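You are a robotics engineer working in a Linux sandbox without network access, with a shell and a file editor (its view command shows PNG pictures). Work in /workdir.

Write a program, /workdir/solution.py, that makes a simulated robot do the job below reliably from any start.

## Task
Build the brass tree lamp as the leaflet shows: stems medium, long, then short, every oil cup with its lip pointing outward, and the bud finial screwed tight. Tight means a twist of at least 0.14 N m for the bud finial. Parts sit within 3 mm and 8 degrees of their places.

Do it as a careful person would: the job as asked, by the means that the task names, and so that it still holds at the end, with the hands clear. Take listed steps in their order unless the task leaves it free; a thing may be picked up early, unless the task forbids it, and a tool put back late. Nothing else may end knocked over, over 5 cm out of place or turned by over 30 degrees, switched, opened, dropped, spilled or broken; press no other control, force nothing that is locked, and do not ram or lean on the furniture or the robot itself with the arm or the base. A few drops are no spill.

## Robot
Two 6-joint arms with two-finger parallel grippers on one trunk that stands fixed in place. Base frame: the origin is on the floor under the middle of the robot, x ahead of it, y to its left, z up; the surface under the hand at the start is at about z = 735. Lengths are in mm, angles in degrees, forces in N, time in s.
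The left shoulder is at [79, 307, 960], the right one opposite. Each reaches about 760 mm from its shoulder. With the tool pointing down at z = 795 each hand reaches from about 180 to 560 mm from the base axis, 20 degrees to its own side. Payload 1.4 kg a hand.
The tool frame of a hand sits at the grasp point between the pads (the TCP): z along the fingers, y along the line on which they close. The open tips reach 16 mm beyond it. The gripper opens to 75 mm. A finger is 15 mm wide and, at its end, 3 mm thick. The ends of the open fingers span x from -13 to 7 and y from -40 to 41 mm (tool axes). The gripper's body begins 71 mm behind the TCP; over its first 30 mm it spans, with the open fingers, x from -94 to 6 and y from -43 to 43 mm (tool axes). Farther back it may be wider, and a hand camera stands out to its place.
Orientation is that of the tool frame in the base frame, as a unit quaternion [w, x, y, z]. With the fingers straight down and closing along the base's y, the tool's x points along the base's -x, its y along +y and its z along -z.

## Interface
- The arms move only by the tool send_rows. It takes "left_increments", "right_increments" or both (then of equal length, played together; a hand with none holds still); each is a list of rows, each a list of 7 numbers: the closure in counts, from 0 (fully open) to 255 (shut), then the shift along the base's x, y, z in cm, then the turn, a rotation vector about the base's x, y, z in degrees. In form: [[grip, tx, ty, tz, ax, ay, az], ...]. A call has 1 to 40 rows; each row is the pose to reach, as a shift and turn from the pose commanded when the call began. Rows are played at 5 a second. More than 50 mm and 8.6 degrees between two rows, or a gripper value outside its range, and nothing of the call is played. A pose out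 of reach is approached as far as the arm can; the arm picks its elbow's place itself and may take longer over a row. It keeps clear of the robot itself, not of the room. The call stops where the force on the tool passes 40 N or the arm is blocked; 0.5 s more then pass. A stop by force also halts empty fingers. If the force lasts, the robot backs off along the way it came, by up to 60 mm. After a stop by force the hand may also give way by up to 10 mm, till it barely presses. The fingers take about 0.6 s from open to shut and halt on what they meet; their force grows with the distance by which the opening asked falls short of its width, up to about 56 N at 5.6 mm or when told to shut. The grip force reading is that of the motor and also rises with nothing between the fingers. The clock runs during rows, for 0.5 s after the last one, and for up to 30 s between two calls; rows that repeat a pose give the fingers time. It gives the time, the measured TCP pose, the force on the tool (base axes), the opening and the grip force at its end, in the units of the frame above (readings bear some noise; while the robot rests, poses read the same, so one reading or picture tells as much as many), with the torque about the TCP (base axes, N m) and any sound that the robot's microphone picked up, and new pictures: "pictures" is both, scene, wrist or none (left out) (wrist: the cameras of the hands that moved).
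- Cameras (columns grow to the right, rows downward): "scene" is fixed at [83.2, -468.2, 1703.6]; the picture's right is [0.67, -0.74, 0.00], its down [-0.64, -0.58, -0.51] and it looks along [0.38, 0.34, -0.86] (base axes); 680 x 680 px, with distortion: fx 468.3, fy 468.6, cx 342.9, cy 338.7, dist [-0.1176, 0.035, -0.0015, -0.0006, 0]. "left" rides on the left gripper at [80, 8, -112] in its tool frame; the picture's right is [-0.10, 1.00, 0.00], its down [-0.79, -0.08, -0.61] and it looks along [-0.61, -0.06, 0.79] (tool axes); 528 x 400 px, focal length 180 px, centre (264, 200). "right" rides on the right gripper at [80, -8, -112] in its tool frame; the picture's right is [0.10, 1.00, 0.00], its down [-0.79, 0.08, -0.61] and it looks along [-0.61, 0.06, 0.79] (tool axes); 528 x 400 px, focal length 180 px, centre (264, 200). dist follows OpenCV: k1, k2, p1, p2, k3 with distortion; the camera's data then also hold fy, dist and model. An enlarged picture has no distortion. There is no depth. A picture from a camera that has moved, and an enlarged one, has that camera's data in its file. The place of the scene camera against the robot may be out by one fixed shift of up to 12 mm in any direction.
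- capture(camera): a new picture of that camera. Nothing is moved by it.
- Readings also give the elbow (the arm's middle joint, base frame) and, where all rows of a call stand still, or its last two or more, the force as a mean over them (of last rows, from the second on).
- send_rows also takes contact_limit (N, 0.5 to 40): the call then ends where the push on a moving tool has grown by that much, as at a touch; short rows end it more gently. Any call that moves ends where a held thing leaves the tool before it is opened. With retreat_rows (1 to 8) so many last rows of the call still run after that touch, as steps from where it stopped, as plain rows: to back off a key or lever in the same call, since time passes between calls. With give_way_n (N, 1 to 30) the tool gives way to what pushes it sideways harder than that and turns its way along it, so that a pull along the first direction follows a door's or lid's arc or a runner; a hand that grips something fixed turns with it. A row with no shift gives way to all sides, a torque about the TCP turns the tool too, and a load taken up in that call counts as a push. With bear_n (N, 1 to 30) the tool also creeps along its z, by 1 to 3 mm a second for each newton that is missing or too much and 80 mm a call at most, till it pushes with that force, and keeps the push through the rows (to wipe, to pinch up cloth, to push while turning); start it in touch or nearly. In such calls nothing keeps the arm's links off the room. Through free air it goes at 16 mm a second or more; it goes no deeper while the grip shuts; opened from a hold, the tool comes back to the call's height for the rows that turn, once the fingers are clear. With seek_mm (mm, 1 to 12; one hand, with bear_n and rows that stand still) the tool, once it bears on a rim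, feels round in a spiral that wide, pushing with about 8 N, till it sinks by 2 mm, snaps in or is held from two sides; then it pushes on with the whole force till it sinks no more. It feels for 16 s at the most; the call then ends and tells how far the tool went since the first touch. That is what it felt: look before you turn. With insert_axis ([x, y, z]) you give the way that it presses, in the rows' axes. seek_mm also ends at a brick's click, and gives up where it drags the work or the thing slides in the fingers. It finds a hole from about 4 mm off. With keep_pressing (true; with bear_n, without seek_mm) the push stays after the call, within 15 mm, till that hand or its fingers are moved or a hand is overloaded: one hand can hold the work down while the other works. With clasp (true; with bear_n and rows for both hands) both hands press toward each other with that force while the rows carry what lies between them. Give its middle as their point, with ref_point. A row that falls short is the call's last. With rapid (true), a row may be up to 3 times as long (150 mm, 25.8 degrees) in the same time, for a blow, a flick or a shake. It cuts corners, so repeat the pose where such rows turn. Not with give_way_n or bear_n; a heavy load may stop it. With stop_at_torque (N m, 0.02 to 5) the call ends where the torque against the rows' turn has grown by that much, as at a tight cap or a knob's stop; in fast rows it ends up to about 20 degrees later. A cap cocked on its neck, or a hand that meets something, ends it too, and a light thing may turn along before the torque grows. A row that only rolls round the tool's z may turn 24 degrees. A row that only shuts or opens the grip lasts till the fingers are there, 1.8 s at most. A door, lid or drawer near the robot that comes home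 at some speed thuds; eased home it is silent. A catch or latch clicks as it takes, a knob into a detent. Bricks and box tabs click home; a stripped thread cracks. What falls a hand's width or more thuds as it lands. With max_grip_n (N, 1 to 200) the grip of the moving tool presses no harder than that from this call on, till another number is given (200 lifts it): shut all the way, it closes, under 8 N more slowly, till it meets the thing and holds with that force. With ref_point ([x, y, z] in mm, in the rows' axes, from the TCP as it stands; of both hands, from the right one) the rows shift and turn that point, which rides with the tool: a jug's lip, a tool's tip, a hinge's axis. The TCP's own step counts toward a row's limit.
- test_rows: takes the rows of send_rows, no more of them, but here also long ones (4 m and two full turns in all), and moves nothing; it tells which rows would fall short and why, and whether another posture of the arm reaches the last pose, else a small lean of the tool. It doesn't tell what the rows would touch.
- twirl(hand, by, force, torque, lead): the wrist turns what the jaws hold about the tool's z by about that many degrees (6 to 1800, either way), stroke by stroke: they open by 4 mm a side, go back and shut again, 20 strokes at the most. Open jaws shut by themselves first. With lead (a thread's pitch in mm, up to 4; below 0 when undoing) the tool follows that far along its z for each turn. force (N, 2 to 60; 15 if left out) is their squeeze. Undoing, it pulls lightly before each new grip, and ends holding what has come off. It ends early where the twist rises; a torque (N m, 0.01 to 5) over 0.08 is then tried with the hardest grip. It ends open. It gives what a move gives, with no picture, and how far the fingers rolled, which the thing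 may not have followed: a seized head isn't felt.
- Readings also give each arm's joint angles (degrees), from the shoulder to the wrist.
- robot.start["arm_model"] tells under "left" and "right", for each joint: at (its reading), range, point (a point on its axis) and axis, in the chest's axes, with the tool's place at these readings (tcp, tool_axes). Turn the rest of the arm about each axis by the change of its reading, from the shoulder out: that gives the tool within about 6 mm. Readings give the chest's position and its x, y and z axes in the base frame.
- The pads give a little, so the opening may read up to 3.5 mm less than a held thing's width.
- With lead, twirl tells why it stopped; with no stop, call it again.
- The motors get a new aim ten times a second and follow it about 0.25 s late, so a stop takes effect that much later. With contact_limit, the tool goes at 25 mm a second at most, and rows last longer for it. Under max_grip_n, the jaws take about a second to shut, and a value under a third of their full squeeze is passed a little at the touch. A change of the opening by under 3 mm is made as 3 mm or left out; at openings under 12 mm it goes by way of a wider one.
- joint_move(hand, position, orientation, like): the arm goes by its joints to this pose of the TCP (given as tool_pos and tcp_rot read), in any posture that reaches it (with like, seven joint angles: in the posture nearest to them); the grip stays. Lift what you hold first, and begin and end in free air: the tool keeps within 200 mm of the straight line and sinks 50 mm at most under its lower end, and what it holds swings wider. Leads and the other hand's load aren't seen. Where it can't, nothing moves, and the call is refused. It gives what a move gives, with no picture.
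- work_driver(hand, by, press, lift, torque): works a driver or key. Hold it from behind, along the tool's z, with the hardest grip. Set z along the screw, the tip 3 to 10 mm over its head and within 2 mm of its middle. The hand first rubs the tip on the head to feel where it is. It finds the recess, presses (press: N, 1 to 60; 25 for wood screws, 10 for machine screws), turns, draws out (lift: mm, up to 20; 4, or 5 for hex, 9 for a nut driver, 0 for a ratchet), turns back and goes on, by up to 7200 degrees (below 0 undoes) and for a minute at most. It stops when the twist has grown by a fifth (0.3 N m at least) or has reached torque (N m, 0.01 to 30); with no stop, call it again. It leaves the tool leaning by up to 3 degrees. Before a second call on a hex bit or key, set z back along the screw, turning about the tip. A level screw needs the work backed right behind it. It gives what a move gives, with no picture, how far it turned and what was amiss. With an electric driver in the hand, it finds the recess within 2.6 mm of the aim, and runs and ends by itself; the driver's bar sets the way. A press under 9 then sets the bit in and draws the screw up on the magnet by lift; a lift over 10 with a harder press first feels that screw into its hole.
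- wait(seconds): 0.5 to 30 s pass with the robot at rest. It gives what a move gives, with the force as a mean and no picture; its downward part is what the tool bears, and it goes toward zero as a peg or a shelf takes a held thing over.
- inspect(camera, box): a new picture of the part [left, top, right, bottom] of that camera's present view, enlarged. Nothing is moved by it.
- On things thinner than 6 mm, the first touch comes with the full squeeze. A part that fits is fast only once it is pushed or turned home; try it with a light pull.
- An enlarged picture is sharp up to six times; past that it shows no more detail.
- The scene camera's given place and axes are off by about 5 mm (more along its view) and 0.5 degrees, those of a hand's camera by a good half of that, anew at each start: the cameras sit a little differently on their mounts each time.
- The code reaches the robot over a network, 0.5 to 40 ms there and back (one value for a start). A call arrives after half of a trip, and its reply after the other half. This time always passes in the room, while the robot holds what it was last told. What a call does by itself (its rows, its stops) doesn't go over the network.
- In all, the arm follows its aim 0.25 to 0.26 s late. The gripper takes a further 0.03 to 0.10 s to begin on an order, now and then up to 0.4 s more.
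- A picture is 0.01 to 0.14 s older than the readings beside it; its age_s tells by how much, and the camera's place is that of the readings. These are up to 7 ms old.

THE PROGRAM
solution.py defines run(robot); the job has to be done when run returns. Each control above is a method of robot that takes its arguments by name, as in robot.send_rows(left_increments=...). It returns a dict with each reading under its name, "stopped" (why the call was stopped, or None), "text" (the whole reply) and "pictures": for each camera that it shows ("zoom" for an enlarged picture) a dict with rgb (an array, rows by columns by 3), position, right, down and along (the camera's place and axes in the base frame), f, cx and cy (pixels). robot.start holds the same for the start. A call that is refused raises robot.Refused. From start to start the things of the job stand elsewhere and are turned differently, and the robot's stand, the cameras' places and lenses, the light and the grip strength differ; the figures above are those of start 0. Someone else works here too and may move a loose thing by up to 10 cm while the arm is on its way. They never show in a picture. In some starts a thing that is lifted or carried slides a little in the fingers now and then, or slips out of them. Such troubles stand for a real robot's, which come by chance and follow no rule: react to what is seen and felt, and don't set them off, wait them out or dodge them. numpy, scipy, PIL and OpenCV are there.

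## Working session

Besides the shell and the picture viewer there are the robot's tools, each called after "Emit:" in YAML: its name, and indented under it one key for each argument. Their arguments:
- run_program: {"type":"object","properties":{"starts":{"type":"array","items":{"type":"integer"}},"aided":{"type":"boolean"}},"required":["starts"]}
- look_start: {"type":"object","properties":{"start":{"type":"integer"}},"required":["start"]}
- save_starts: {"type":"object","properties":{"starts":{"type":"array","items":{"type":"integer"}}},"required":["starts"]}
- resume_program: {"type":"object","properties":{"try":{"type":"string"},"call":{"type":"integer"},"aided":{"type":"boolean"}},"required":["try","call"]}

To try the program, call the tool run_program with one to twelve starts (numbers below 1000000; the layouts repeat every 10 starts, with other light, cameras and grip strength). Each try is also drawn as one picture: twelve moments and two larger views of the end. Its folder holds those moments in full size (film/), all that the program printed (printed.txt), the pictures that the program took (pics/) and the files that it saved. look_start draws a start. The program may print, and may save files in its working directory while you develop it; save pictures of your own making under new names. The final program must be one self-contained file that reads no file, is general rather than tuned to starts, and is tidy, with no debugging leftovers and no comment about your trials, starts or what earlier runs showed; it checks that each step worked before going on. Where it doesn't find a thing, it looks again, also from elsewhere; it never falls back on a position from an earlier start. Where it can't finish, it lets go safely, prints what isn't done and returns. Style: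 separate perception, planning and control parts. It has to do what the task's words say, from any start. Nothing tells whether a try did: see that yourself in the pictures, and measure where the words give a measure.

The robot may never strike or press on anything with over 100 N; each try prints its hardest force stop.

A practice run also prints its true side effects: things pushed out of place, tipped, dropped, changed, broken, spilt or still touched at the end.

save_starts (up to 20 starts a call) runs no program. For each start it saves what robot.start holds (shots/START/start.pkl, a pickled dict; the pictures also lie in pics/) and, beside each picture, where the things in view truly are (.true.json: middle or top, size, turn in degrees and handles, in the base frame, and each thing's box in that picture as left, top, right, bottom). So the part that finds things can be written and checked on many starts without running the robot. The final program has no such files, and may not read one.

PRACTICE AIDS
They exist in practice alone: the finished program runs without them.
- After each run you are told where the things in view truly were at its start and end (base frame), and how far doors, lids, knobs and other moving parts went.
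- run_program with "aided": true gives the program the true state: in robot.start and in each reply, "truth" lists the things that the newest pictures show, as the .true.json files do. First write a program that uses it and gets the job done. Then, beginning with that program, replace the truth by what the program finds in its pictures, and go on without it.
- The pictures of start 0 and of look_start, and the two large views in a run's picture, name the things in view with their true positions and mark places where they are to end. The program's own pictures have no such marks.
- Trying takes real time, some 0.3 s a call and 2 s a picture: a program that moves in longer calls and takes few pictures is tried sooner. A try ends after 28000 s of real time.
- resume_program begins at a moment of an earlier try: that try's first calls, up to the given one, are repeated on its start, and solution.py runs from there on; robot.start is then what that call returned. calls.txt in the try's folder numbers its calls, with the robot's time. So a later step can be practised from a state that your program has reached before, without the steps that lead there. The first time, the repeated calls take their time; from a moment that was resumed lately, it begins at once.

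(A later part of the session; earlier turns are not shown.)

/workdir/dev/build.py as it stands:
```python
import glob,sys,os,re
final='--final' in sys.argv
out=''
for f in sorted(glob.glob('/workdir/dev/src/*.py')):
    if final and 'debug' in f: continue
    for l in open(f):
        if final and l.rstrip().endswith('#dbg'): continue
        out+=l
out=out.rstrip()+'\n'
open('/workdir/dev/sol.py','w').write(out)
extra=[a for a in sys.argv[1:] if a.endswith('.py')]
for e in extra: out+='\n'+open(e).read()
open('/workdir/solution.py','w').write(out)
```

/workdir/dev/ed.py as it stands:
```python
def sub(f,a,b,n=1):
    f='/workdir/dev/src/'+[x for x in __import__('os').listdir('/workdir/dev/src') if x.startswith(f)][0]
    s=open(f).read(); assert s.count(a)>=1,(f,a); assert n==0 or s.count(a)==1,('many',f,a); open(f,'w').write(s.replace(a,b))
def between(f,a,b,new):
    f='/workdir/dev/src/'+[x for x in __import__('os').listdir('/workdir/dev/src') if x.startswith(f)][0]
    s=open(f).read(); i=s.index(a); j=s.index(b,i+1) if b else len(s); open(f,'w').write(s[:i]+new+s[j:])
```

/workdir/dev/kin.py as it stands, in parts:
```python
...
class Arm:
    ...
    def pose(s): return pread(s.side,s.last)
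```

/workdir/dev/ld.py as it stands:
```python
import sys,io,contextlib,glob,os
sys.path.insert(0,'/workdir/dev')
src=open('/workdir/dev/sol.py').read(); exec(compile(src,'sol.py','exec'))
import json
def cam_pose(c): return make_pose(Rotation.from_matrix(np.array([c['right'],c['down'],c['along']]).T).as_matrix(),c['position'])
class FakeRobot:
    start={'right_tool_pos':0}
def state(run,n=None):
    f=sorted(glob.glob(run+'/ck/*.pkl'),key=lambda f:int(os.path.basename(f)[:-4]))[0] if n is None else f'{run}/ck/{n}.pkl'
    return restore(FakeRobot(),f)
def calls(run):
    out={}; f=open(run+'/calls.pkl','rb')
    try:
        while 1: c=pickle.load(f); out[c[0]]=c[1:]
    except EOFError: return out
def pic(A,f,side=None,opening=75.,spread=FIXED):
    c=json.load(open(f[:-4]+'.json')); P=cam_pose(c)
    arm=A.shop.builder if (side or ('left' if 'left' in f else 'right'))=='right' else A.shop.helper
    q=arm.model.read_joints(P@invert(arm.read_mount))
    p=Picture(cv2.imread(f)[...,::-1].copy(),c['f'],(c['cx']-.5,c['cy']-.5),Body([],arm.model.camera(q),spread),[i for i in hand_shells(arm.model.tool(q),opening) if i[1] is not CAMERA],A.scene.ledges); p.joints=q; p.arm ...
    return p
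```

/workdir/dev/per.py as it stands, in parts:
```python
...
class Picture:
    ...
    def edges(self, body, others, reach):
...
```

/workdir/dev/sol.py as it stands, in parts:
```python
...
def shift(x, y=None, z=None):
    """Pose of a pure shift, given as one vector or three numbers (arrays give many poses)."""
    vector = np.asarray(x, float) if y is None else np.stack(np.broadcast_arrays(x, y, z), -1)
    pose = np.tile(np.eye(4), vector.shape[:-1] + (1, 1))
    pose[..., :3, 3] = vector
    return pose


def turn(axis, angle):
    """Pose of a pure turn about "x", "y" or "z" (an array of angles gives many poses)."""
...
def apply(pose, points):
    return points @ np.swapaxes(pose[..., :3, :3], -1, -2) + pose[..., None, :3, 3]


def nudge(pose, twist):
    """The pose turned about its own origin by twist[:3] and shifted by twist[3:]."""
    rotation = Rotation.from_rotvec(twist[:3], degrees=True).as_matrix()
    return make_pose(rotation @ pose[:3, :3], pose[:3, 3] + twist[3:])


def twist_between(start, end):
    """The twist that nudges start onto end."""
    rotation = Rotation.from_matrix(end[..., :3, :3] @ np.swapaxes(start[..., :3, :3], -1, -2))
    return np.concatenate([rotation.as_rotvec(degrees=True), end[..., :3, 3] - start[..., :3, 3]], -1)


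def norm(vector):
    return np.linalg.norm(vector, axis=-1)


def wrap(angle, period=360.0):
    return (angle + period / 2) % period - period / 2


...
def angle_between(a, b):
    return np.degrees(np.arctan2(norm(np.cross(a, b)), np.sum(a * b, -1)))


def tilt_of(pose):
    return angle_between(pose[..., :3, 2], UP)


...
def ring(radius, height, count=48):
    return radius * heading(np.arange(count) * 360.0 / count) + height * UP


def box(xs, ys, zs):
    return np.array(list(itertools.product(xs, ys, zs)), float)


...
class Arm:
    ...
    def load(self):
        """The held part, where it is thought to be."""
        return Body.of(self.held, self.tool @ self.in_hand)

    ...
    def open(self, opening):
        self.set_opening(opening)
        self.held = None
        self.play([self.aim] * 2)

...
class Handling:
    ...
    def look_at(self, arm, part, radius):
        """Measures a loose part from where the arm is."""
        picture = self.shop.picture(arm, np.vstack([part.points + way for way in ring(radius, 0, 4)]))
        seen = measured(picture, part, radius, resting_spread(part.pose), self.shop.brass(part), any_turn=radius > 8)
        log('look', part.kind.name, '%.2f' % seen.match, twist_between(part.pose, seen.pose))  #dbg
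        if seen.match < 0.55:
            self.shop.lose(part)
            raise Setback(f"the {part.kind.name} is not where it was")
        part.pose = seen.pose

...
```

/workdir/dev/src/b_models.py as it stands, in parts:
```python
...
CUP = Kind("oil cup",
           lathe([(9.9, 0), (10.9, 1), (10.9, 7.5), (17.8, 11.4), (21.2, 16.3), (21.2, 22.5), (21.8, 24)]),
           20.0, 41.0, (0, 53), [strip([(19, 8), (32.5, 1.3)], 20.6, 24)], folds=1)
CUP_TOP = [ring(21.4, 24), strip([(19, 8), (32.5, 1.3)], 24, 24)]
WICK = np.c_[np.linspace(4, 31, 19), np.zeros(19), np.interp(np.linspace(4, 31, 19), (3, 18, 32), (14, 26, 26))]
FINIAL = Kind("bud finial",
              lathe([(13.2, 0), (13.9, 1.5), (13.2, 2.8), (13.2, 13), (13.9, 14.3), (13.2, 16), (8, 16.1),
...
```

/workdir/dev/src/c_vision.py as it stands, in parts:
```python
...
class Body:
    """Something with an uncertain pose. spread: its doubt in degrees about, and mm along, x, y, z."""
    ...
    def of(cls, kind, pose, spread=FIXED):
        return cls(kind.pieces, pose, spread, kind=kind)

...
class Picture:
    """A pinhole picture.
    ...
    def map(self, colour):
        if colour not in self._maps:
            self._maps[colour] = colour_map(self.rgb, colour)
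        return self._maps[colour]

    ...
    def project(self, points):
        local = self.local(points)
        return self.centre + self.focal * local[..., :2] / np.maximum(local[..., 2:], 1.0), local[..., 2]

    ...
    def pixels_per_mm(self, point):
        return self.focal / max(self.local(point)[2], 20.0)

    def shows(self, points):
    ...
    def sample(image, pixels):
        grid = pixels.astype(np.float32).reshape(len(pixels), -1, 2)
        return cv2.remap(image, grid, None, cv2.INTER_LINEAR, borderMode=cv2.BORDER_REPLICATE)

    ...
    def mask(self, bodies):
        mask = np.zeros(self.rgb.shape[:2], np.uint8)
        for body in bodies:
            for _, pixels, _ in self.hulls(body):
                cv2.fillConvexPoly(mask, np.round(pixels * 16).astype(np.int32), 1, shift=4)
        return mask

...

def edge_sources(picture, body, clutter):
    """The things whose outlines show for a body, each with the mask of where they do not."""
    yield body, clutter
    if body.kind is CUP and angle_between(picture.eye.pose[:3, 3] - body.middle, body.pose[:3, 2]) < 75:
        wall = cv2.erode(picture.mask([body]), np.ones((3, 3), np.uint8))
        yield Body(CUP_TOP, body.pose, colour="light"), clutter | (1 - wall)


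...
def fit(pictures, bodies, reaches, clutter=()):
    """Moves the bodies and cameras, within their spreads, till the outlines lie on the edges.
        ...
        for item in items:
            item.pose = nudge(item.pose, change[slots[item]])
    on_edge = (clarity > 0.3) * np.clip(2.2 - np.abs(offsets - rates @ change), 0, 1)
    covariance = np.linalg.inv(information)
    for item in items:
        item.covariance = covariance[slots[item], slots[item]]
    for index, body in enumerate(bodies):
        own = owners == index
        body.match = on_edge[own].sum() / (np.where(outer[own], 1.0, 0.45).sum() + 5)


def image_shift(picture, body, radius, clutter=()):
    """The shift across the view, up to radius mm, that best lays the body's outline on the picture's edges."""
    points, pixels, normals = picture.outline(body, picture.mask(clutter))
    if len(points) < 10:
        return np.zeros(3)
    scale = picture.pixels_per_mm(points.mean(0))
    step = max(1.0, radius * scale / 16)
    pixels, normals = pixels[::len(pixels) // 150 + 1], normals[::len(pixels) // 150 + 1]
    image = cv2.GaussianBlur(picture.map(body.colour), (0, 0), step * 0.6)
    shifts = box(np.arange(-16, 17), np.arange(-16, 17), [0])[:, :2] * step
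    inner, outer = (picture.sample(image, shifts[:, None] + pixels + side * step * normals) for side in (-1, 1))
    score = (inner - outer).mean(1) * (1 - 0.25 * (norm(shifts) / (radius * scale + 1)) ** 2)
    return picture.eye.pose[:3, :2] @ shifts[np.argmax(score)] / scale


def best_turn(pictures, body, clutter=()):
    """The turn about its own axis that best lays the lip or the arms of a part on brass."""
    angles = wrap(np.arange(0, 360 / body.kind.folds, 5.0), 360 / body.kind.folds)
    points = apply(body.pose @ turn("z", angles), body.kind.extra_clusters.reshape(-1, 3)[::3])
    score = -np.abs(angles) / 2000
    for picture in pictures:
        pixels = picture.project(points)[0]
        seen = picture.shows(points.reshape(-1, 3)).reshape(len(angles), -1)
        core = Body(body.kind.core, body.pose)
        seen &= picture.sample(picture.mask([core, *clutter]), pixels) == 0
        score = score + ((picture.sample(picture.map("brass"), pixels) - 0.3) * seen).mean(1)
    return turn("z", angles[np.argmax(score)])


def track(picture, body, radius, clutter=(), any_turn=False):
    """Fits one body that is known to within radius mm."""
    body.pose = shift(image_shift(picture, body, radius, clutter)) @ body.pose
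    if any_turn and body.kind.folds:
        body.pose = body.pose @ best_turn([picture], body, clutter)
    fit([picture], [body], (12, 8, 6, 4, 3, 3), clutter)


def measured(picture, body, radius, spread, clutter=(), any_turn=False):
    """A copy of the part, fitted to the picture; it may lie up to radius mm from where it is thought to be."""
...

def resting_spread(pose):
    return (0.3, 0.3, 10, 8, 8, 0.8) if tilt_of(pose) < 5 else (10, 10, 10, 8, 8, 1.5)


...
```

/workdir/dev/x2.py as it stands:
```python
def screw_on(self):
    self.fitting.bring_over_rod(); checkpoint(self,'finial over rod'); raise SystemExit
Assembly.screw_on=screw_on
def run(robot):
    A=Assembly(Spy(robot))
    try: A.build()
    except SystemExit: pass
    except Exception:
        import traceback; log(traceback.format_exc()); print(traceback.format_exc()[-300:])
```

```bash
cd /workdir/dev; python3 - <<'E'
from ed import *
sub('b_','''WICK = np.c_[np.linspace(4, 31, 19), np.zeros(19), np.interp(np.linspace(4, 31, 19), (3, 18, 32), (14, 26, 26))]
''','''WICK = np.vstack([np.linspace((5, 0, 16), (19, 0, 23.5), 10), np.linspace((21, 0, 24), (31, 0, 24.5), 7)])
''')
sub('b_','(9.9, 0), (10.9, 1), (10.9, 7.5), (17.8, 11.4), (21.2, 16.3), (21.2, 22.5), (21.8, 24)','(10.3, 0), (11.3, 1), (11.3, 7.5), (18.1, 11.4), (21.1, 16.3), (21.1, 22.5), (21.6, 24)')
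sub('b_','ring(21.4, 24)','ring(21.3, 24)')
between('c_','def best_turn','def track','''def best_turn(pictures, body, clutter=()):
    """The turn about its own axis that best lays the lip or the arms of a part on brass, and a wick on white."""
    angles = wrap(np.arange(0, 360 / body.kind.folds, 4.0), 360 / body.kind.folds)
    poses = body.pose @ turn("z", angles)
    score = -np.abs(angles) / 2000

    def evidence(picture, colour, points, hiding):
        pixels = picture.project(apply(poses, points))[0]
        seen = picture.shows(apply(poses, points).reshape(-1, 3)).reshape(len(angles), -1)
        seen &= picture.sample(picture.mask(hiding), pixels) == 0
        return ((picture.sample(picture.map(colour), pixels) - 0.3) * seen).mean(1)

    for picture in pictures:
        extras = body.kind.extra_clusters.reshape(-1, 3)[::3]
        score += evidence(picture, "brass", extras, [Body(body.kind.core, body.pose), *clutter])
        if body.kind is CUP and looks_into(picture, body):
            middle, left, right = (evidence(picture, "white", WICK + [0, y, 0], []) for y in (0, 3.8, -3.8))
            score += middle - np.maximum(left, right)
    return turn("z", angles[np.argmax(score)])


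''')
sub('c_','''def edge_sources(picture, body, clutter):''','''def looks_into(picture, cup):
    return angle_between(picture.eye.pose[:3, 3] - cup.middle, cup.pose[:3, 2]) < 75


def edge_sources(picture, body, clutter):''')
sub('c_','angle_between(picture.eye.pose[:3, 3] - body.middle, body.pose[:3, 2]) < 75:','looks_into(picture, body):')
sub('c_','body.match = on_edge[own].sum() / (np.where(outer[own], 1.0, 0.45).sum() + 5)','body.match = min(on_edge[own].sum() / (np.where(outer[own], 1.0, 0.5).sum() + 5), 0.97)')
E
cd ..; python3 dev/build.py dev/x2.py; cd dev; cat > w4.py <<'E'
from ld import *
S=pickle.load(open('/tmp/cups.pkl','rb')); rng=np.random.default_rng(0)
for rgb,f,c,e,P,n in S:
    p=Picture(rgb,f,c,Body([],e)); o=[]
    for k in range(4):
        b=Body.of(CUP,nudge(P,np.r_[0,0,rng.uniform(-180,180),rng.normal(size=2)*6,0])); s=measured(p,b,15,resting_spread(P),any_turn=True); t=twist_between(P,s.pose); o.append('%.2f yaw %.1f d %.1f|'%(s.match,t[2],norm(t[3:])))
    print(n[-14:],*o)
E
time python3 w4.py
```

```text
s/191_zoom.png 0.97 yaw -0.3 d 1.0| 0.97 yaw -0.3 d 2.2| 0.97 yaw -0.2 d 0.3| 0.97 yaw -0.3 d 2.2|
s/193_zoom.png 0.97 yaw -0.6 d 0.9| 0.97 yaw -0.6 d 1.1| 0.97 yaw -0.5 d 0.4| 0.97 yaw -0.6 d 1.2|
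s/199_zoom.png 0.95 yaw -2.7 d 0.9| 0.95 yaw -3.1 d 2.1| 0.95 yaw -2.8 d 1.1| 0.75 yaw 76.6 d 0.3|
s/241_zoom.png 0.80 yaw 0.1 d 1.7| 0.80 yaw 0.0 d 2.5| 0.79 yaw 0.1 d 1.1| 0.36 yaw 2.3 d 10.5|
s/242_zoom.png 0.77 yaw 5.0 d 3.9| 0.77 yaw 4.9 d 4.1| 0.78 yaw 4.7 d 3.6| 0.75 yaw 6.5 d 2.7|
s/245_zoom.png 0.57 yaw 4.2 d 6.9| 0.97 yaw -0.1 d 0.6| 0.97 yaw -0.2 d 0.5| 0.97 yaw 0.0 d 1.2|
s/247_zoom.png 0.96 yaw 1.0 d 1.2| 0.97 yaw 0.7 d 0.8| 0.96 yaw 0.5 d 0.4| 0.95 yaw 0.6 d 0.2|
s/261_zoom.png 0.76 yaw -1.6 d 0.6| 0.70 yaw -2.5 d 1.3| 0.72 yaw -6.8 d 4.7| 0.75 yaw -1.4 d 0.5|
s/265_zoom.png 0.86 yaw -2.1 d 0.8| 0.86 yaw -2.1 d 0.7| 0.84 yaw -2.3 d 1.6| 0.84 yaw -2.2 d 1.3|
s/269_zoom.png 0.74 yaw -0.7 d 2.6| 0.72 yaw 0.6 d 2.6| 0.72 yaw 0.8 d 3.1| 0.68 yaw -0.2 d 0.4|
s/283_zoom.png 0.77 yaw 0.7 d 1.5| 0.77 yaw 0.9 d 2.0| 0.77 yaw 0.8 d 1.9| 0.39 yaw -15.0 d 10.0|
s/299_zoom.png 0.39 yaw -2.5 d 4.6| 0.38 yaw -3.1 d 6.9| 0.76 yaw 1.1 d 3.4| 0.78 yaw 0.8 d 1.7|
s/312_zoom.png 0.74 yaw 0.4 d 3.0| 0.73 yaw 0.7 d 4.3| 0.73 yaw 0.6 d 3.8| 0.73 yaw 0.8 d 4.8|
s/314_zoom.png 0.25 yaw -6.1 d 3.7| 0.73 yaw 1.2 d 3.8| 0.31 yaw -9.5 d 7.3| 0.26 yaw -7.7 d 4.4|
s/329_zoom.png 0.40 yaw -4.2 d 9.8| 0.77 yaw 0.7 d 1.8| 0.39 yaw -2.7 d 4.8| 0.36 yaw -14.5 d 5.2|
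s/199_zoom.png 0.97 yaw -0.1 d 1.5| 0.97 yaw -0.1 d 1.6| 0.97 yaw -0.0 d 1.4| 0.97 yaw -0.0 d 1.1|
s/202_zoom.png 0.95 yaw -0.4 d 0.3| 0.51 yaw 3.5 d 10.7| 0.96 yaw -0.4 d 0.9| 0.95 yaw -0.4 d 0.6|
s/205_zoom.png 0.85 yaw 0.7 d 0.7| 0.88 yaw -0.6 d 0.9| 0.86 yaw -0.4 d 0.6| 0.89 yaw -0.4 d 0.3|
s/215_zoom.png 0.97 yaw 0.2 d 1.3| 0.41 yaw 5.9 d 15.1| 0.97 yaw 0.2 d 1.4| 0.97 yaw 0.2 d 0.3|
s/219_zoom.png 0.96 yaw -0.3 d 0.4| 0.95 yaw -0.3 d 1.6| 0.96 yaw -0.3 d 0.8| 0.75 yaw 171.9 d 0.2|
s/221_zoom.png 0.69 yaw 0.1 d 3.7| 0.88 yaw -0.7 d 1.0| 0.90 yaw -0.6 d 0.7| 0.88 yaw -0.6 d 1.1|
s/231_zoom.png 0.97 yaw 0.2 d 0.5| 0.97 yaw 0.2 d 0.3| 0.97 yaw 0.1 d 2.4| 0.97 yaw 0.1 d 1.2|
s/235_zoom.png 0.97 yaw -0.3 d 0.6| 0.97 yaw -0.3 d 0.3| 0.57 yaw 0.4 d 9.1| 0.97 yaw -0.3 d 0.8|
s/237_zoom.png 0.89 yaw 0.1 d 0.4| 0.64 yaw 0.5 d 5.0| 0.89 yaw 0.1 d 0.6| 0.85 yaw 0.2 d 0.5|
real	0m3.264s
user	0m3.363s
sys	0m0.064s
```

```bash
cd /workdir/dev; python3 - <<'E'
from ed import *
between('c_','def image_shift','def best_turn','''def image_shift(picture, body, radius, clutter=()):
    """The shift across the view, up to radius mm, that best lays the body's outline on the picture's edges."""
    outlines = [(source.colour, *picture.outline(source, hidden))
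                for source, hidden in edge_sources(picture, body, picture.mask(clutter))]
    points = outlines[0][1]
    if len(points) < 10:
        return np.zeros(3)
    scale = picture.pixels_per_mm(points.mean(0))
    step, every = max(1.0, radius * scale / 20), len(points) // 150 + 1
    shifts, score = box(np.arange(-20, 21), np.arange(-20, 21), [0])[:, :2] * step, 0
    for colour, _, pixels, normals in (outline for outline in outlines if len(outline[1])):
        image = cv2.GaussianBlur(picture.map(colour), (0, 0), step * 0.6)
        inner, outer = (picture.sample(image, shifts[:, None] + (pixels + side * step * normals)[::every])
                        for side in (-1, 1))
        score = score + (inner - outer).clip(-0.6, 0.6).sum(1)
    score *= 1 - 0.25 * (norm(shifts) / (radius * scale + 1)) ** 2
    return picture.eye.pose[:3, :2] @ shifts[np.argmax(score)] / scale


''')
sub('c_','''    if any_turn and body.kind.folds:
        body.pose = body.pose @ best_turn([picture], body, clutter)
''','''    if any_turn and body.kind.folds:
        if body.kind is CUP:
            fit([picture], [body], (10, 6, 4), clutter)
        body.pose = body.pose @ best_turn([picture], body, clutter)
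''')
E
cd ..; python3 dev/build.py dev/x2.py; cd dev; time python3 w4.py
```

```text
s/191_zoom.png 0.97 yaw -0.3 d 1.1| 0.97 yaw -0.3 d 1.7| 0.97 yaw -0.1 d 0.4| 0.97 yaw -0.3 d 1.8|
s/193_zoom.png 0.97 yaw -0.6 d 0.8| 0.97 yaw -0.6 d 0.9| 0.97 yaw -0.5 d 0.6| 0.97 yaw -0.6 d 0.9|
s/199_zoom.png 0.95 yaw -2.9 d 0.4| 0.95 yaw -3.3 d 2.1| 0.95 yaw -3.0 d 1.0| 0.95 yaw -2.9 d 0.4|
s/241_zoom.png 0.80 yaw 0.1 d 1.9| 0.80 yaw 0.0 d 2.4| 0.80 yaw 0.1 d 0.9| 0.38 yaw 2.7 d 7.8|
s/242_zoom.png 0.77 yaw 4.9 d 3.2| 0.78 yaw 4.7 d 3.1| 0.78 yaw 4.6 d 2.8| 0.79 yaw 4.6 d 2.4|
s/245_zoom.png 0.96 yaw -1.2 d 1.9| 0.97 yaw 0.0 d 0.9| 0.97 yaw 0.0 d 0.9| 0.97 yaw 0.1 d 1.0|
s/247_zoom.png 0.97 yaw 0.7 d 0.4| 0.96 yaw 0.6 d 0.3| 0.97 yaw 0.5 d 0.2| 0.96 yaw 0.6 d 0.3|
s/261_zoom.png 0.79 yaw -3.0 d 2.4| 0.76 yaw -1.6 d 0.7| 0.74 yaw 6.4 d 5.7| 0.78 yaw -1.8 d 0.8|
s/265_zoom.png 0.86 yaw -2.2 d 0.8| 0.85 yaw -2.2 d 0.8| 0.84 yaw -2.2 d 1.3| 0.85 yaw -2.1 d 1.0|
s/269_zoom.png 0.73 yaw 0.6 d 2.4| 0.73 yaw 0.7 d 2.7| 0.72 yaw 0.8 d 3.0| 0.73 yaw 0.4 d 1.6|
s/283_zoom.png 0.26 yaw 1.1 d 4.6| 0.77 yaw 0.9 d 1.9| 0.77 yaw 0.9 d 1.8| 0.77 yaw 0.9 d 2.2|
s/299_zoom.png 0.77 yaw 0.9 d 1.7| 0.49 yaw 0.8 d 5.3| 0.75 yaw 1.2 d 3.7| 0.77 yaw 0.9 d 1.8|
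s/312_zoom.png 0.73 yaw 0.7 d 3.6| 0.73 yaw 0.8 d 4.0| 0.74 yaw 0.8 d 3.9| 0.73 yaw 0.8 d 4.2|
s/314_zoom.png 0.77 yaw 0.9 d 2.0| 0.69 yaw -2.5 d 4.4| 0.77 yaw 1.0 d 2.2| 0.77 yaw 1.0 d 2.1|
s/329_zoom.png 0.37 yaw -4.1 d 9.3| 0.77 yaw 0.8 d 1.9| 0.77 yaw 0.8 d 1.8| 0.76 yaw 0.1 d 0.7|
s/199_zoom.png 0.97 yaw -0.0 d 1.4| 0.97 yaw -0.0 d 1.4| 0.97 yaw -0.0 d 1.1| 0.97 yaw -0.0 d 1.1|
s/202_zoom.png 0.94 yaw -0.4 d 0.4| 0.50 yaw 3.6 d 11.4| 0.97 yaw -0.4 d 0.7| 0.96 yaw -0.3 d 0.7|
s/205_zoom.png 0.82 yaw 0.0 d 0.3| 0.87 yaw -0.5 d 0.4| 0.83 yaw -0.1 d 0.5| 0.87 yaw -0.4 d 0.3|
s/215_zoom.png 0.97 yaw 0.2 d 1.3| 0.62 yaw 0.3 d 13.0| 0.97 yaw 0.2 d 1.0| 0.83 yaw 0.1 d 2.3|
s/219_zoom.png 0.97 yaw -0.2 d 0.4| 0.57 yaw 167.6 d 3.1| 0.97 yaw -0.3 d 0.4| 0.12 yaw -110.4 d 14.3|
s/221_zoom.png 0.89 yaw -0.4 d 0.3| 0.90 yaw -0.5 d 0.5| 0.91 yaw -0.5 d 0.4| 0.91 yaw -0.5 d 0.5|
s/231_zoom.png 0.81 yaw 0.3 d 3.1| 0.97 yaw 0.2 d 0.4| 0.97 yaw 0.1 d 1.7| 0.97 yaw 0.1 d 1.0|
s/235_zoom.png 0.97 yaw -0.2 d 0.5| 0.97 yaw -0.3 d 0.4| 0.51 yaw 1.0 d 12.0| 0.97 yaw -0.3 d 0.5|
s/237_zoom.png 0.88 yaw 0.1 d 0.4| 0.86 yaw 0.3 d 0.2| 0.87 yaw 0.2 d 0.8| 0.85 yaw 0.2 d 0.8|
real	0m4.692s
user	0m4.802s
sys	0m0.072s
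```

```bash
cd /workdir/dev; python3 - <<'E'
from ed import *
sub('c_','''    body.pose = shift(image_shift(picture, body, radius, clutter)) @ body.pose
    if any_turn''','''    way = image_shift(picture, body, radius, clutter)
    ray = body.middle + way - picture.eye.pose[:3, 3]
    stiff = ray / np.square(body.spread[3:])
    body.pose = shift(way - ray * (stiff @ way) / (stiff @ ray)) @ body.pose
    if any_turn''')
sub('c_','''def resting_spread(pose):
    return (0.3, 0.3, 10, 8, 8, 0.8) if tilt_of(pose) < 5 else (10, 10, 10, 8, 8, 1.5)''','''def resting_spread(pose, height_doubt=0.8):
    return (0.3, 0.3, 10, 8, 8, height_doubt) if tilt_of(pose) < 5 else (10, 10, 10, 8, 8, height_doubt + 0.7)''')
sub('g_','resting_spread(part.pose), self','resting_spread(part.pose, 2.0), self')
E
cd ..; python3 dev/build.py dev/x2.py; cd dev; sed -i 's/resting_spread(P)/resting_spread(P,2)/; s/rng.normal(size=2)\*6,0/rng.uniform(-11,11,2),rng.normal()*2/' w4.py; time python3 w4.py
```

```text
s/191_zoom.png 0.97 yaw -0.3 d 1.0| 0.97 yaw -0.3 d 1.3| 0.97 yaw -0.2 d 0.8| 0.97 yaw -0.3 d 1.5|
s/193_zoom.png 0.97 yaw -0.5 d 0.9| 0.97 yaw -0.5 d 0.9| 0.97 yaw -0.6 d 0.7| 0.97 yaw -0.6 d 0.8|
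s/199_zoom.png 0.96 yaw -3.4 d 1.1| 0.96 yaw -3.0 d 0.9| 0.96 yaw -3.0 d 0.9| 0.95 yaw -3.2 d 0.9|
s/241_zoom.png 0.79 yaw 0.0 d 2.5| 0.80 yaw 0.0 d 2.5| 0.80 yaw 0.0 d 2.5| 0.80 yaw 0.0 d 2.5|
s/242_zoom.png 0.78 yaw 4.6 d 2.2| 0.78 yaw 4.5 d 2.4| 0.78 yaw 4.3 d 2.0| 0.78 yaw 4.5 d 2.0|
s/245_zoom.png 0.97 yaw 0.1 d 1.0| 0.97 yaw 0.1 d 1.0| 0.97 yaw 0.1 d 1.0| 0.97 yaw 0.1 d 1.0|
s/247_zoom.png 0.96 yaw 0.6 d 0.3| 0.96 yaw 0.6 d 0.3| 0.96 yaw 0.6 d 0.3| 0.96 yaw 0.6 d 0.3|
s/261_zoom.png 0.77 yaw -1.6 d 1.1| 0.80 yaw -1.2 d 1.1| 0.79 yaw -0.9 d 1.4| 0.77 yaw -0.2 d 1.8|
s/265_zoom.png 0.86 yaw -2.2 d 0.8| 0.85 yaw -2.2 d 0.8| 0.85 yaw -2.2 d 0.8| 0.85 yaw 0.4 d 0.8|
s/269_zoom.png 0.72 yaw 0.8 d 3.0| 0.72 yaw 0.7 d 3.0| 0.72 yaw 0.8 d 2.9| 0.72 yaw 0.8 d 3.0|
s/283_zoom.png 0.78 yaw 0.9 d 2.0| 0.77 yaw 0.9 d 2.1| 0.77 yaw 0.9 d 2.1| 0.78 yaw 0.9 d 2.0|
s/299_zoom.png 0.43 yaw -4.6 d 15.6| 0.78 yaw 0.9 d 2.1| 0.78 yaw 0.9 d 2.0| 0.78 yaw 0.9 d 2.0|
s/312_zoom.png 0.73 yaw 0.8 d 4.5| 0.54 yaw -4.4 d 12.0| 0.73 yaw 0.8 d 4.3| 0.73 yaw 0.8 d 4.5|
s/314_zoom.png 0.76 yaw 0.9 d 2.1| 0.77 yaw 1.0 d 2.1| 0.77 yaw 1.0 d 2.2| 0.77 yaw 0.9 d 2.1|
s/329_zoom.png 0.76 yaw 0.8 d 2.1| 0.77 yaw 0.8 d 2.0| 0.77 yaw 0.8 d 2.0| 0.45 yaw -4.6 d 15.7|
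s/199_zoom.png 0.97 yaw -0.0 d 1.3| 0.97 yaw -0.1 d 1.4| 0.97 yaw 0.0 d 1.6| 0.97 yaw 0.0 d 1.6|
s/202_zoom.png 0.97 yaw -0.3 d 0.7| 0.97 yaw -0.3 d 0.7| 0.97 yaw -0.3 d 0.6| 0.97 yaw -0.3 d 0.6|
s/205_zoom.png 0.80 yaw 0.3 d 0.4| 0.82 yaw -0.0 d 0.3| 0.88 yaw -0.4 d 0.3| 0.86 yaw -0.4 d 0.4|
s/215_zoom.png 0.97 yaw 0.2 d 0.9| 0.97 yaw 0.2 d 0.9| 0.97 yaw 0.2 d 1.3| 0.97 yaw 0.2 d 1.3|
s/219_zoom.png 0.97 yaw -0.3 d 0.4| 0.96 yaw -0.3 d 0.4| 0.97 yaw -0.3 d 0.4| 0.96 yaw -0.3 d 0.4|
s/221_zoom.png 0.91 yaw -0.4 d 0.3| 0.91 yaw -0.4 d 0.3| 0.91 yaw -0.4 d 0.3| 0.90 yaw -0.4 d 0.3|
s/231_zoom.png 0.97 yaw 0.1 d 1.3| 0.97 yaw 0.1 d 1.5| 0.97 yaw 0.1 d 1.0| 0.97 yaw 0.2 d 1.0|
s/235_zoom.png 0.97 yaw -0.3 d 0.5| 0.97 yaw -0.3 d 0.5| 0.97 yaw -0.3 d 0.5| 0.97 yaw -0.3 d 0.5|
s/237_zoom.png 0.86 yaw 0.2 d 0.9| 0.86 yaw 0.2 d 0.8| 0.86 yaw 0.2 d 0.9| 0.85 yaw 0.2 d 0.9|
real	0m4.890s
user	0m4.993s
sys	0m0.079s
```

```bash
cd /workdir; sed -n 18,85p runs/011_start0/moves.txt | sed 's/  */ /g; s/\[ /[/g; s/stopped in row.*/STOP/' | cut -c1-190
```

```text
[34 53s] l 5 lag [-0.15 0.14 -0.15 -1.22 -0.36 0.72] F [-2.9 3.9 -0.5] M [-0.03 0.04 -0.03] w 75.1 q [-48. 18. 94. 60. -43. -47.] 
[36 56s] l 12 lag [0.37 0.09 -0.06 0.45 0.96 -1.22] F [3.4 -0.9 1.7] M [0.02 -0.02 0. ] w 75.1 q [-16. -6. 107. 55. -3. -91.] 
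[38 59s] l 12 lag [0.03 0.03 0.39 0.77 0.58 0.13] F [-5.1 0.4 -1.4] M [0. -0.05 -0.01] w 75.1 q [-14. 27. 74. 65. 8. -7.] 
[41 61s] l 5 lag [-0.08 0.23 -0.39 1.14 -0.62 0.12] F [-1.7 0.9 -1. ] M [-0.03 0.01 -0.02] w 75.1 q [-2. 26. 80. 71. -1. -21.] 
[44 63s] l 6 lag [-0.04 -0.06 0.32 -0.13 0.22 0.22] F [1.9 0.9 0.3] M [-0.02 0.08 0.04] w 75.1 q [-15. 7. 104. 66. -1. -3.] 
[47 89s] r 8 lag [0.1 0.08 0.32 0.51 -0.01 0.09] F [-0.5 0.1 0.3] M [-0.01 -0.01 0.03] w 75.1 q [5. 15. 90. 66. 0. 11.] 
[50 92s] r 9 lag [-0.25 0.31 -0.12 -0.99 0.44 -0.05] F [-2.3 1.2 0.3] M [-0.02 0.02 -0.05] w 75.1 q [-23. 33. 70. 79. -1. -18.] 
[53 94s] r 5 lag [0.1 0.27 0.04 0.34 0.25 -1.06] F [5.9 -0.3 1.4] M [0.05 0.02 0.04] w 75.1 q [-9. 42. 56. 66. 13. -3.] 
[56 96s] r 8 lag [0.33 0.16 0.19 0.27 -0.33 1.16] F [1. -0.1 1.2] M [0.01 -0.03 0.01] w 75.1 q [6. 50. 41. 76. 16. 7.] 
[59 100s] r 18 lag [-0.06 -0.38 -0.3 0.23 -0.96 -0.54] F [-1. -1.3 -0.3] M [0.01 0.05 0.01] w 75.1 q [14. 45. 46. 76. -0. -42.] 
[62 111s] r 22 lag [-0.16 -0.01 0.28 -0.99 0.46 0.06] F [-7. 1.1 0.7] M [-0.01 0.04 0.06] w 51.9 q [-10. 55. 62. 20. -11. -9.] 
[65 112s] r 5 lag [0.13 -0.26 0.42 0.76 -0.12 0.7 ] F [0.6 0.1 1.1] M [0.03 0.02 0.04] w 51.9 q [-10. 60. 67. 11. -11. -9.] 
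[67 114s] r 2 lag [0.01 0.08 0.17 0.67 -0.06 0.03] F [-0.9 0.4 0.4] M [-0.01 0. -0.01] w 51.9 q [-10. 60. 67. 12. -11. -9.] 
[68 116s] r 6 lag [0.01 0.08 0.17 0.23 0.65 0.9 ] F [-1.4 0.1 1.6] M [-0.01 0.03 0.03] w 51.9 q [-10. 63. 67. 7. -11. -9.] {'contact_limit': 14} 
[69 118s] r 3 lag [-0.2 -0.08 0.09 0.43 0.65 0.1 ] F [1.2 -0.9 1. ] M [0.08 0.02 0.03] w 37.7 q [-10. 63. 68. 7. -11. -9.] 
[70 120s] r 7 lag [0.4 1.87 0.1 -5.57 1.59 -8.44] F [-0.3 -0.6 -3.4] M [-0.01 -0.03 0.02] w 37.7 q [-10. 55. 63. 21. -11. -9.] 
[72 126s] r 27 lag [-0.75 1.34 0.08 -4.71 -2.4 -4.98] F [-0.4 -0.3 -1.1] M [-0.01 0.1 0.02] w 37.1 q [32. 10. 136. -6. -1. 3.] 
[74 127s] r 4 lag [-0.53 1.1 0.09 -4.11 -2.19 -3.93] F [-0.2 0. 0.2] M [-0.04 0.05 -0.01] w 37.1 q [32. 19. 139. -19. -1. 3.] 
[75 129s] r 3 lag [-0.53 1.1 0.09 -4. -1.86 -3.26] F [1. 1.1 -2.4] M [-0.03 0.06 0. ] w 37.1 q [32. 26. 140. -27. -1. 3.] {'contact_limit': 14} 
[77 130s] r 2 lag [-0.4 1.19 0.17 -4.29 -2.2 -3.91] F [1.1 -0.2 -0.3] M [-0.03 0.07 0.01] w 37.1 q [32. 27. 143. -33. -1. 3.] 
[78 132s] r 4 lag [0.48 -0.38 0.31 1.59 1.75 1.79] F [0.1 -1. 1.3] M [0.01 -0.01 -0.02] w 37.1 q [32. 29. 142. -37. -1. 3.] {'contact_limit': 10} STOP
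[80 133s] r 2 lag [0.2 -0.25 -0.06 2.18 0.77 -0.27] F [-1.5 -0.7 0.7] M [0.02 -0.04 -0.03] w 53.9 q [32. 29. 142. -36. -0. 3.] 
[81 135s] r 7 lag [0.38 -0.42 -0.02 1.7 0.65 -1.72] F [-0.5 0.7 -1.3] M [0. -0.02 0.03] w 53.9 q [32. 9. 139. -13. -1. 3.] 
[83 137s] r 3 lag [0.26 -0.19 0.05 1.66 0.87 -0.04] F [0.2 0.4 0.8] M [-0.04 0.01 -0.02] w 51.0 q [32. 9. 146. -27. -0. 3.] 
[86 138s] r 5 lag [0.34 -0.23 0.08 1.65 0.06 0.15] F [0.6 0.4 2.5] M [-0.03 0.06 -0.02] w 51.0 q [32. 24. 148. -45. -0. 3.] 
[88 139s] r 2 lag [0.39 -0.33 0.23 1.23 0.49 0.14] F [0. 0.6 0.7] M [-0.01 0.01 0.02] w 51.0 q [32. 24. 148. -45. -0. 3.] 
[89 141s] r 6 lag [0.26 -0.25 0.2 0.49 0.13 -0.05] F [-2. 0.3 3.2] M [-0.03 0.04 0.01] w 51.0 q [33. 34. 148. -54. -0. 3.] {'contact_limit': 14} 
[90 143s] r 3 lag [0.34 -0.17 -0.03 1.49 0.13 0.25] F [0. -0.5 0. ] M [-0.03 0.02 0. ] w 37.1 q [33. 34. 148. -54. -0. 3.] 
[91 145s] r 7 lag [-0.89 1.3 0.07 -4.3 -2.48 -6.1 ] F [0.9 0.6 -3.3] M [0.01 0.01 0.02] w 36.8 q [32. 9. 146. -26. -0. 3.] 
[93 148s] r 12 lag [-0.28 1.82 -0.16 -6.05 0.32 -6.17] F [-3. 0.3 -3.2] M [-0.02 0.01 -0.04] w 36.0 q [8. -3. 110. 23. 9. 10.] 
[95 152s] l 16 lag [-0.05 0.19 0.37 -0.95 1.13 0.16] F [-1.4 -0.2 -1.1] M [0.01 0.01 0.04] w 75.1 q [-45. 32. 60. 29. 30. 54.] 
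[98 154s] r 3 lag [-0.07 1.65 -0.06 -3.73 0.48 -5.72] F [2.2 0.1 -1. ] M [-0.01 0.01 0.02] w 36.0 q [8. -3. 114. 18. 9. 10.] 
[101 155s] r 2 lag [-0.08 1.3 -0.03 -3.63 0.85 -6.39] F [2.1 0.4 -0.9] M [0.05 0.04 0. ] w 36.0 q [8. -3. 114. 17. 9. 9.] 
[102 157s] r 8 lag [-0.08 1.3 -0.03 -3.44 1.27 -5.26] F [0.4 -0.1 -1.7] M [-0.02 0.03 0.01] w 36.0 q [8. -2. 119. 11. 9. 10.] {'contact_limit': 9} 
[104 162s] r 19 lag [-0.12 0.27 -0.05 -0.93 0.56 -1.7 ] F [-1.3 0.3 0. ] M [-0.02 -0.2 0.01] w 36.0 q [8. 21. 139. -33. 9. 9.] 
[105 163s] r 4 lag [-0.12 0.27 -0.05 -1.31 1.01 -2.45] F [1.2 0. -0.7] M [-0.01 0.13 0.01] w 36.0 q [8. 23. 139. -36. 9. 10.] {'contact_limit': 9} 
[107 164s] r 2 lag [-0.02 0.26 0.01 -0.71 0.01 -1.95] F [-1.6 -1.2 -0.8] M [0.03 -0.26 -0.01] w 51.9 q [8. 23. 139. -36. 9. 9.] 
[108 166s] r 5 lag [0.14 -0.97 0.19 3.51 0.94 0.72] F [-0.4 -0.7 -1.8] M [0.02 -0.07 0.02] w 52.2 q [10. 8. 149. -31. 11. 11.] 
[111 171s] r 17 lag [0.63 -0.39 0.15 2.06 0.67 1.8 ] F [-3.3 0.2 0.6] M [0.01 0.06 0. ] w 67.0 q [-5. 57. 57. 25. -24. -25.] 
[114 173s] r 5 lag [0.32 -0.36 0.13 2.49 0.33 2.27] F [1.9 -0.6 -0.7] M [-0.01 0.07 0.02] w 67.0 q [-4. 61. 67. 11. -20. -24.] 
[116 174s] r 2 lag [0.32 -0.91 -0.23 2.86 0.38 1.37] F [-2. -0.8 0.4] M [0.01 0. -0.05] w 67.0 q [-4. 61. 66. 12. -22. -25.] 
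[117 176s] r 6 lag [0.19 -0.57 -0.13 2.16 0.24 1.68] F [-1.4 0. 1. ] M [0.02 -0.01 -0.02] w 67.0 q [-4. 65. 66. 7. -22. -25.] {'contact_limit': 14} 
[118 178s] r 3 lag [0.2 -0.61 -0.1 2.76 1.24 1.98] F [-1.9 -0.3 0.9] M [-0.02 0. 0. ] w 52.5 q [-4. 65. 66. 8. -22. -25.] 
[119 180s] r 7 lag [0.13 0.71 -0.15 -1.64 -0.01 -5.26] F [1. 0.7 -2.4] M [-0.02 -0.01 0.02] w 52.5 q [-4. 56. 62. 22. -22. -25.] 
[121 184s] l 19 lag [-0.04 -0.09 -0.32 0.37 -1.49 0.55] F [-1.4 -1.2 -3. ] M [0.06 -0.04 -0.05] w 75.1 q [15. -15. 95. 65. 0. 0.] 
[122 190s] r 27 lag [-0.17 0.35 0.33 -0.53 -2.42 -1.43] F [0.4 -0.6 0.4] M [-0.04 0.02 0.04] w 51.9 q [45. 9. 138. -11. 2. 2.] 
[124 192s] r 4 lag [-0.1 0.43 0.36 -0.89 -1.07 -1.71] F [0.6 -0.5 0.5] M [-0.04 0.08 0.04] w 51.9 q [45. 20. 141. -25. 3. 2.] 
[125 194s] r 3 lag [-0.11 0.42 0.12 -0.47 -1.65 -1.83] F [0.8 -0.1 0.1] M [-0.05 0.05 0. ] w 51.9 q [45. 28. 142. -34. 3. 2.] {'contact_limit': 14} 
[127 195s] r 2 lag [-0.47 0.18 -0.27 0.14 -0.83 -1.33] F [0.7 0.7 -1.7] M [-0.01 0.01 0.03] w 51.9 q [44. 28. 142. -34. -0. 2.] 
[128 196s] r 4 lag [0.11 -0.42 -0.14 1.94 0.79 1.34] F [-0.8 0.5 0.7] M [-0.05 0.03 -0.01] w 51.9 q [44. 30. 142. -38. -1. 2.] {'contact_limit': 10} 
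[130 197s] r 2 lag [0.38 -0.7 -0.21 2.04 1.49 1.64] F [0.6 -1.1 1.9] M [-0.04 0.01 0. ] w 69.0 q [44. 31. 142. -38. -0. 2.] 
[131 199s] r 7 lag [0.42 -0.5 0.07 1.55 1.88 0.88] F [-0.6 -0.8 -0.2] M [0.06 -0.02 0.01] w 69.0 q [44. 9. 138. -14. -1. 2.] 
[133 202s] r 10 lag [0.65 -0.08 -0.43 2.34 2. 1.56] F [-7. -3.8 0.7] M [-0.01 -0.04 0. ] w 41.8 q [34. 63. 52. 20. -42. -30.] 
[136 204s] r 4 lag [0.51 0.08 -0.48 1.99 0.64 2.03] F [-0.3 0.7 2.3] M [-0.04 0.1 -0.03] w 41.8 q [34. 67. 55. 14. -42. -30.] 
[138 205s] r 2 lag [0.46 0.15 -0.43 1.27 0.46 -1.04] F [-4.9 -1.9 0.6] M [0. 0. 0.] w 41.8 q [34. 67. 56. 13. -42. -31.] 
[139 207s] r 6 lag [0.46 0.07 -0.29 1.39 1.36 1.19] F [-2.4 -1.8 0.6] M [-0.03 0.02 -0.05] w 41.8 q [34. 71. 55. 9. -42. -31.] {'contact_limit': 14} 
[140 209s] r 3 lag [0.75 -0.11 0.16 1.29 1.66 1.29] F [0.4 0.5 2.5] M [-0.09 -0.02 -0.01] w 26.1 q [34. 71. 55. 9. -43. -31.] 
[141 211s] r 6 lag [-1.69 1.63 -0.57 -1.89 -4.51 -11.13] F [-0.4 -0.3 -4.5] M [0. -0.03 0.04] w 25.8 q [34. 64. 52. 22. -42. -31.] fell short
[143 216s] r 22 lag [-1.85 0.89 1.23 -5.42 4.47 0.87] F [-1. 0.5 -0.9] M [-0.01 0.08 -0.04] w 25.8 q [9. -6. 115. 17. 8. 6.] 
[145 221s] l 19 lag [-0.28 0.2 0.12 -1.05 0.53 1.36] F [-0.5 0.8 0.8] M [0.02 0.03 0.02] w 75.1 q [-45. 32. 60. 29. 31. 54.] 
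[148 222s] r 4 lag [-1.41 0.97 0.4 -4.46 3.29 0.25] F [2.3 1.7 -1.9] M [-0.04 0.08 -0.08] w 25.8 q [7. -4. 117. 12. 7. 7.] 
[151 224s] r 2 lag [-1.5 1.04 0.28 -4.53 3.07 -1.12] F [1.8 0.3 -2.5] M [0.02 0.08 -0.04] w 25.8 q [7. -4. 118. 12. 6. 7.] 
[154 225s] r 2 lag [-1.33 0.9 0.77 -4.3 3.81 -1.54] F [-0.2 0.1 -3.7] M [0. 0.06 0.02] w 25.8 q [7. -4. 118. 12. 6. 7.] 
[155 227s] r 8 lag [-1.33 1. 0.77 -4.8 3.88 -0.21] F [-0.4 0.4 -2.7] M [0.02 0.08 -0.02] w 25.8 q [7. -3. 122. 6. 6. 7.] {'contact_limit': 9} 
[157 231s] r 14 lag [-1.22 0.8 0.56 -5.02 3.61 -0.16] F [-0.3 0.7 -1.3] M [-0.02 0.12 0.06] w 25.8 q [7. 13. 139. -27. 7. 7.] 
[158 232s] r 4 lag [-1.22 0.9 0.57 -5.54 3.77 0.27] F [-0.5 0.4 -2.7] M [-0.01 0.05 0. ] w 25.8 q [7. 15. 139. -29. 7. 7.] {'contact_limit': 9} 
[160 233s] r 2 lag [-1.09 -2.22 0.33 4.16 4.47 11.07] F [0.6 0.3 1.2] M [0.01 0.04 -0.01] w 41.8 q [7. 14. 139. -32. 7. 7.] fell short
[161 235s] r 6 lag [-0.06 -0.27 0.35 1.33 0.09 0.23] F [0. -0.6 -1.4] M [0. -0.05 0.03] w 41.8 q [8. -3. 137. -12. 7. 7.] 
```

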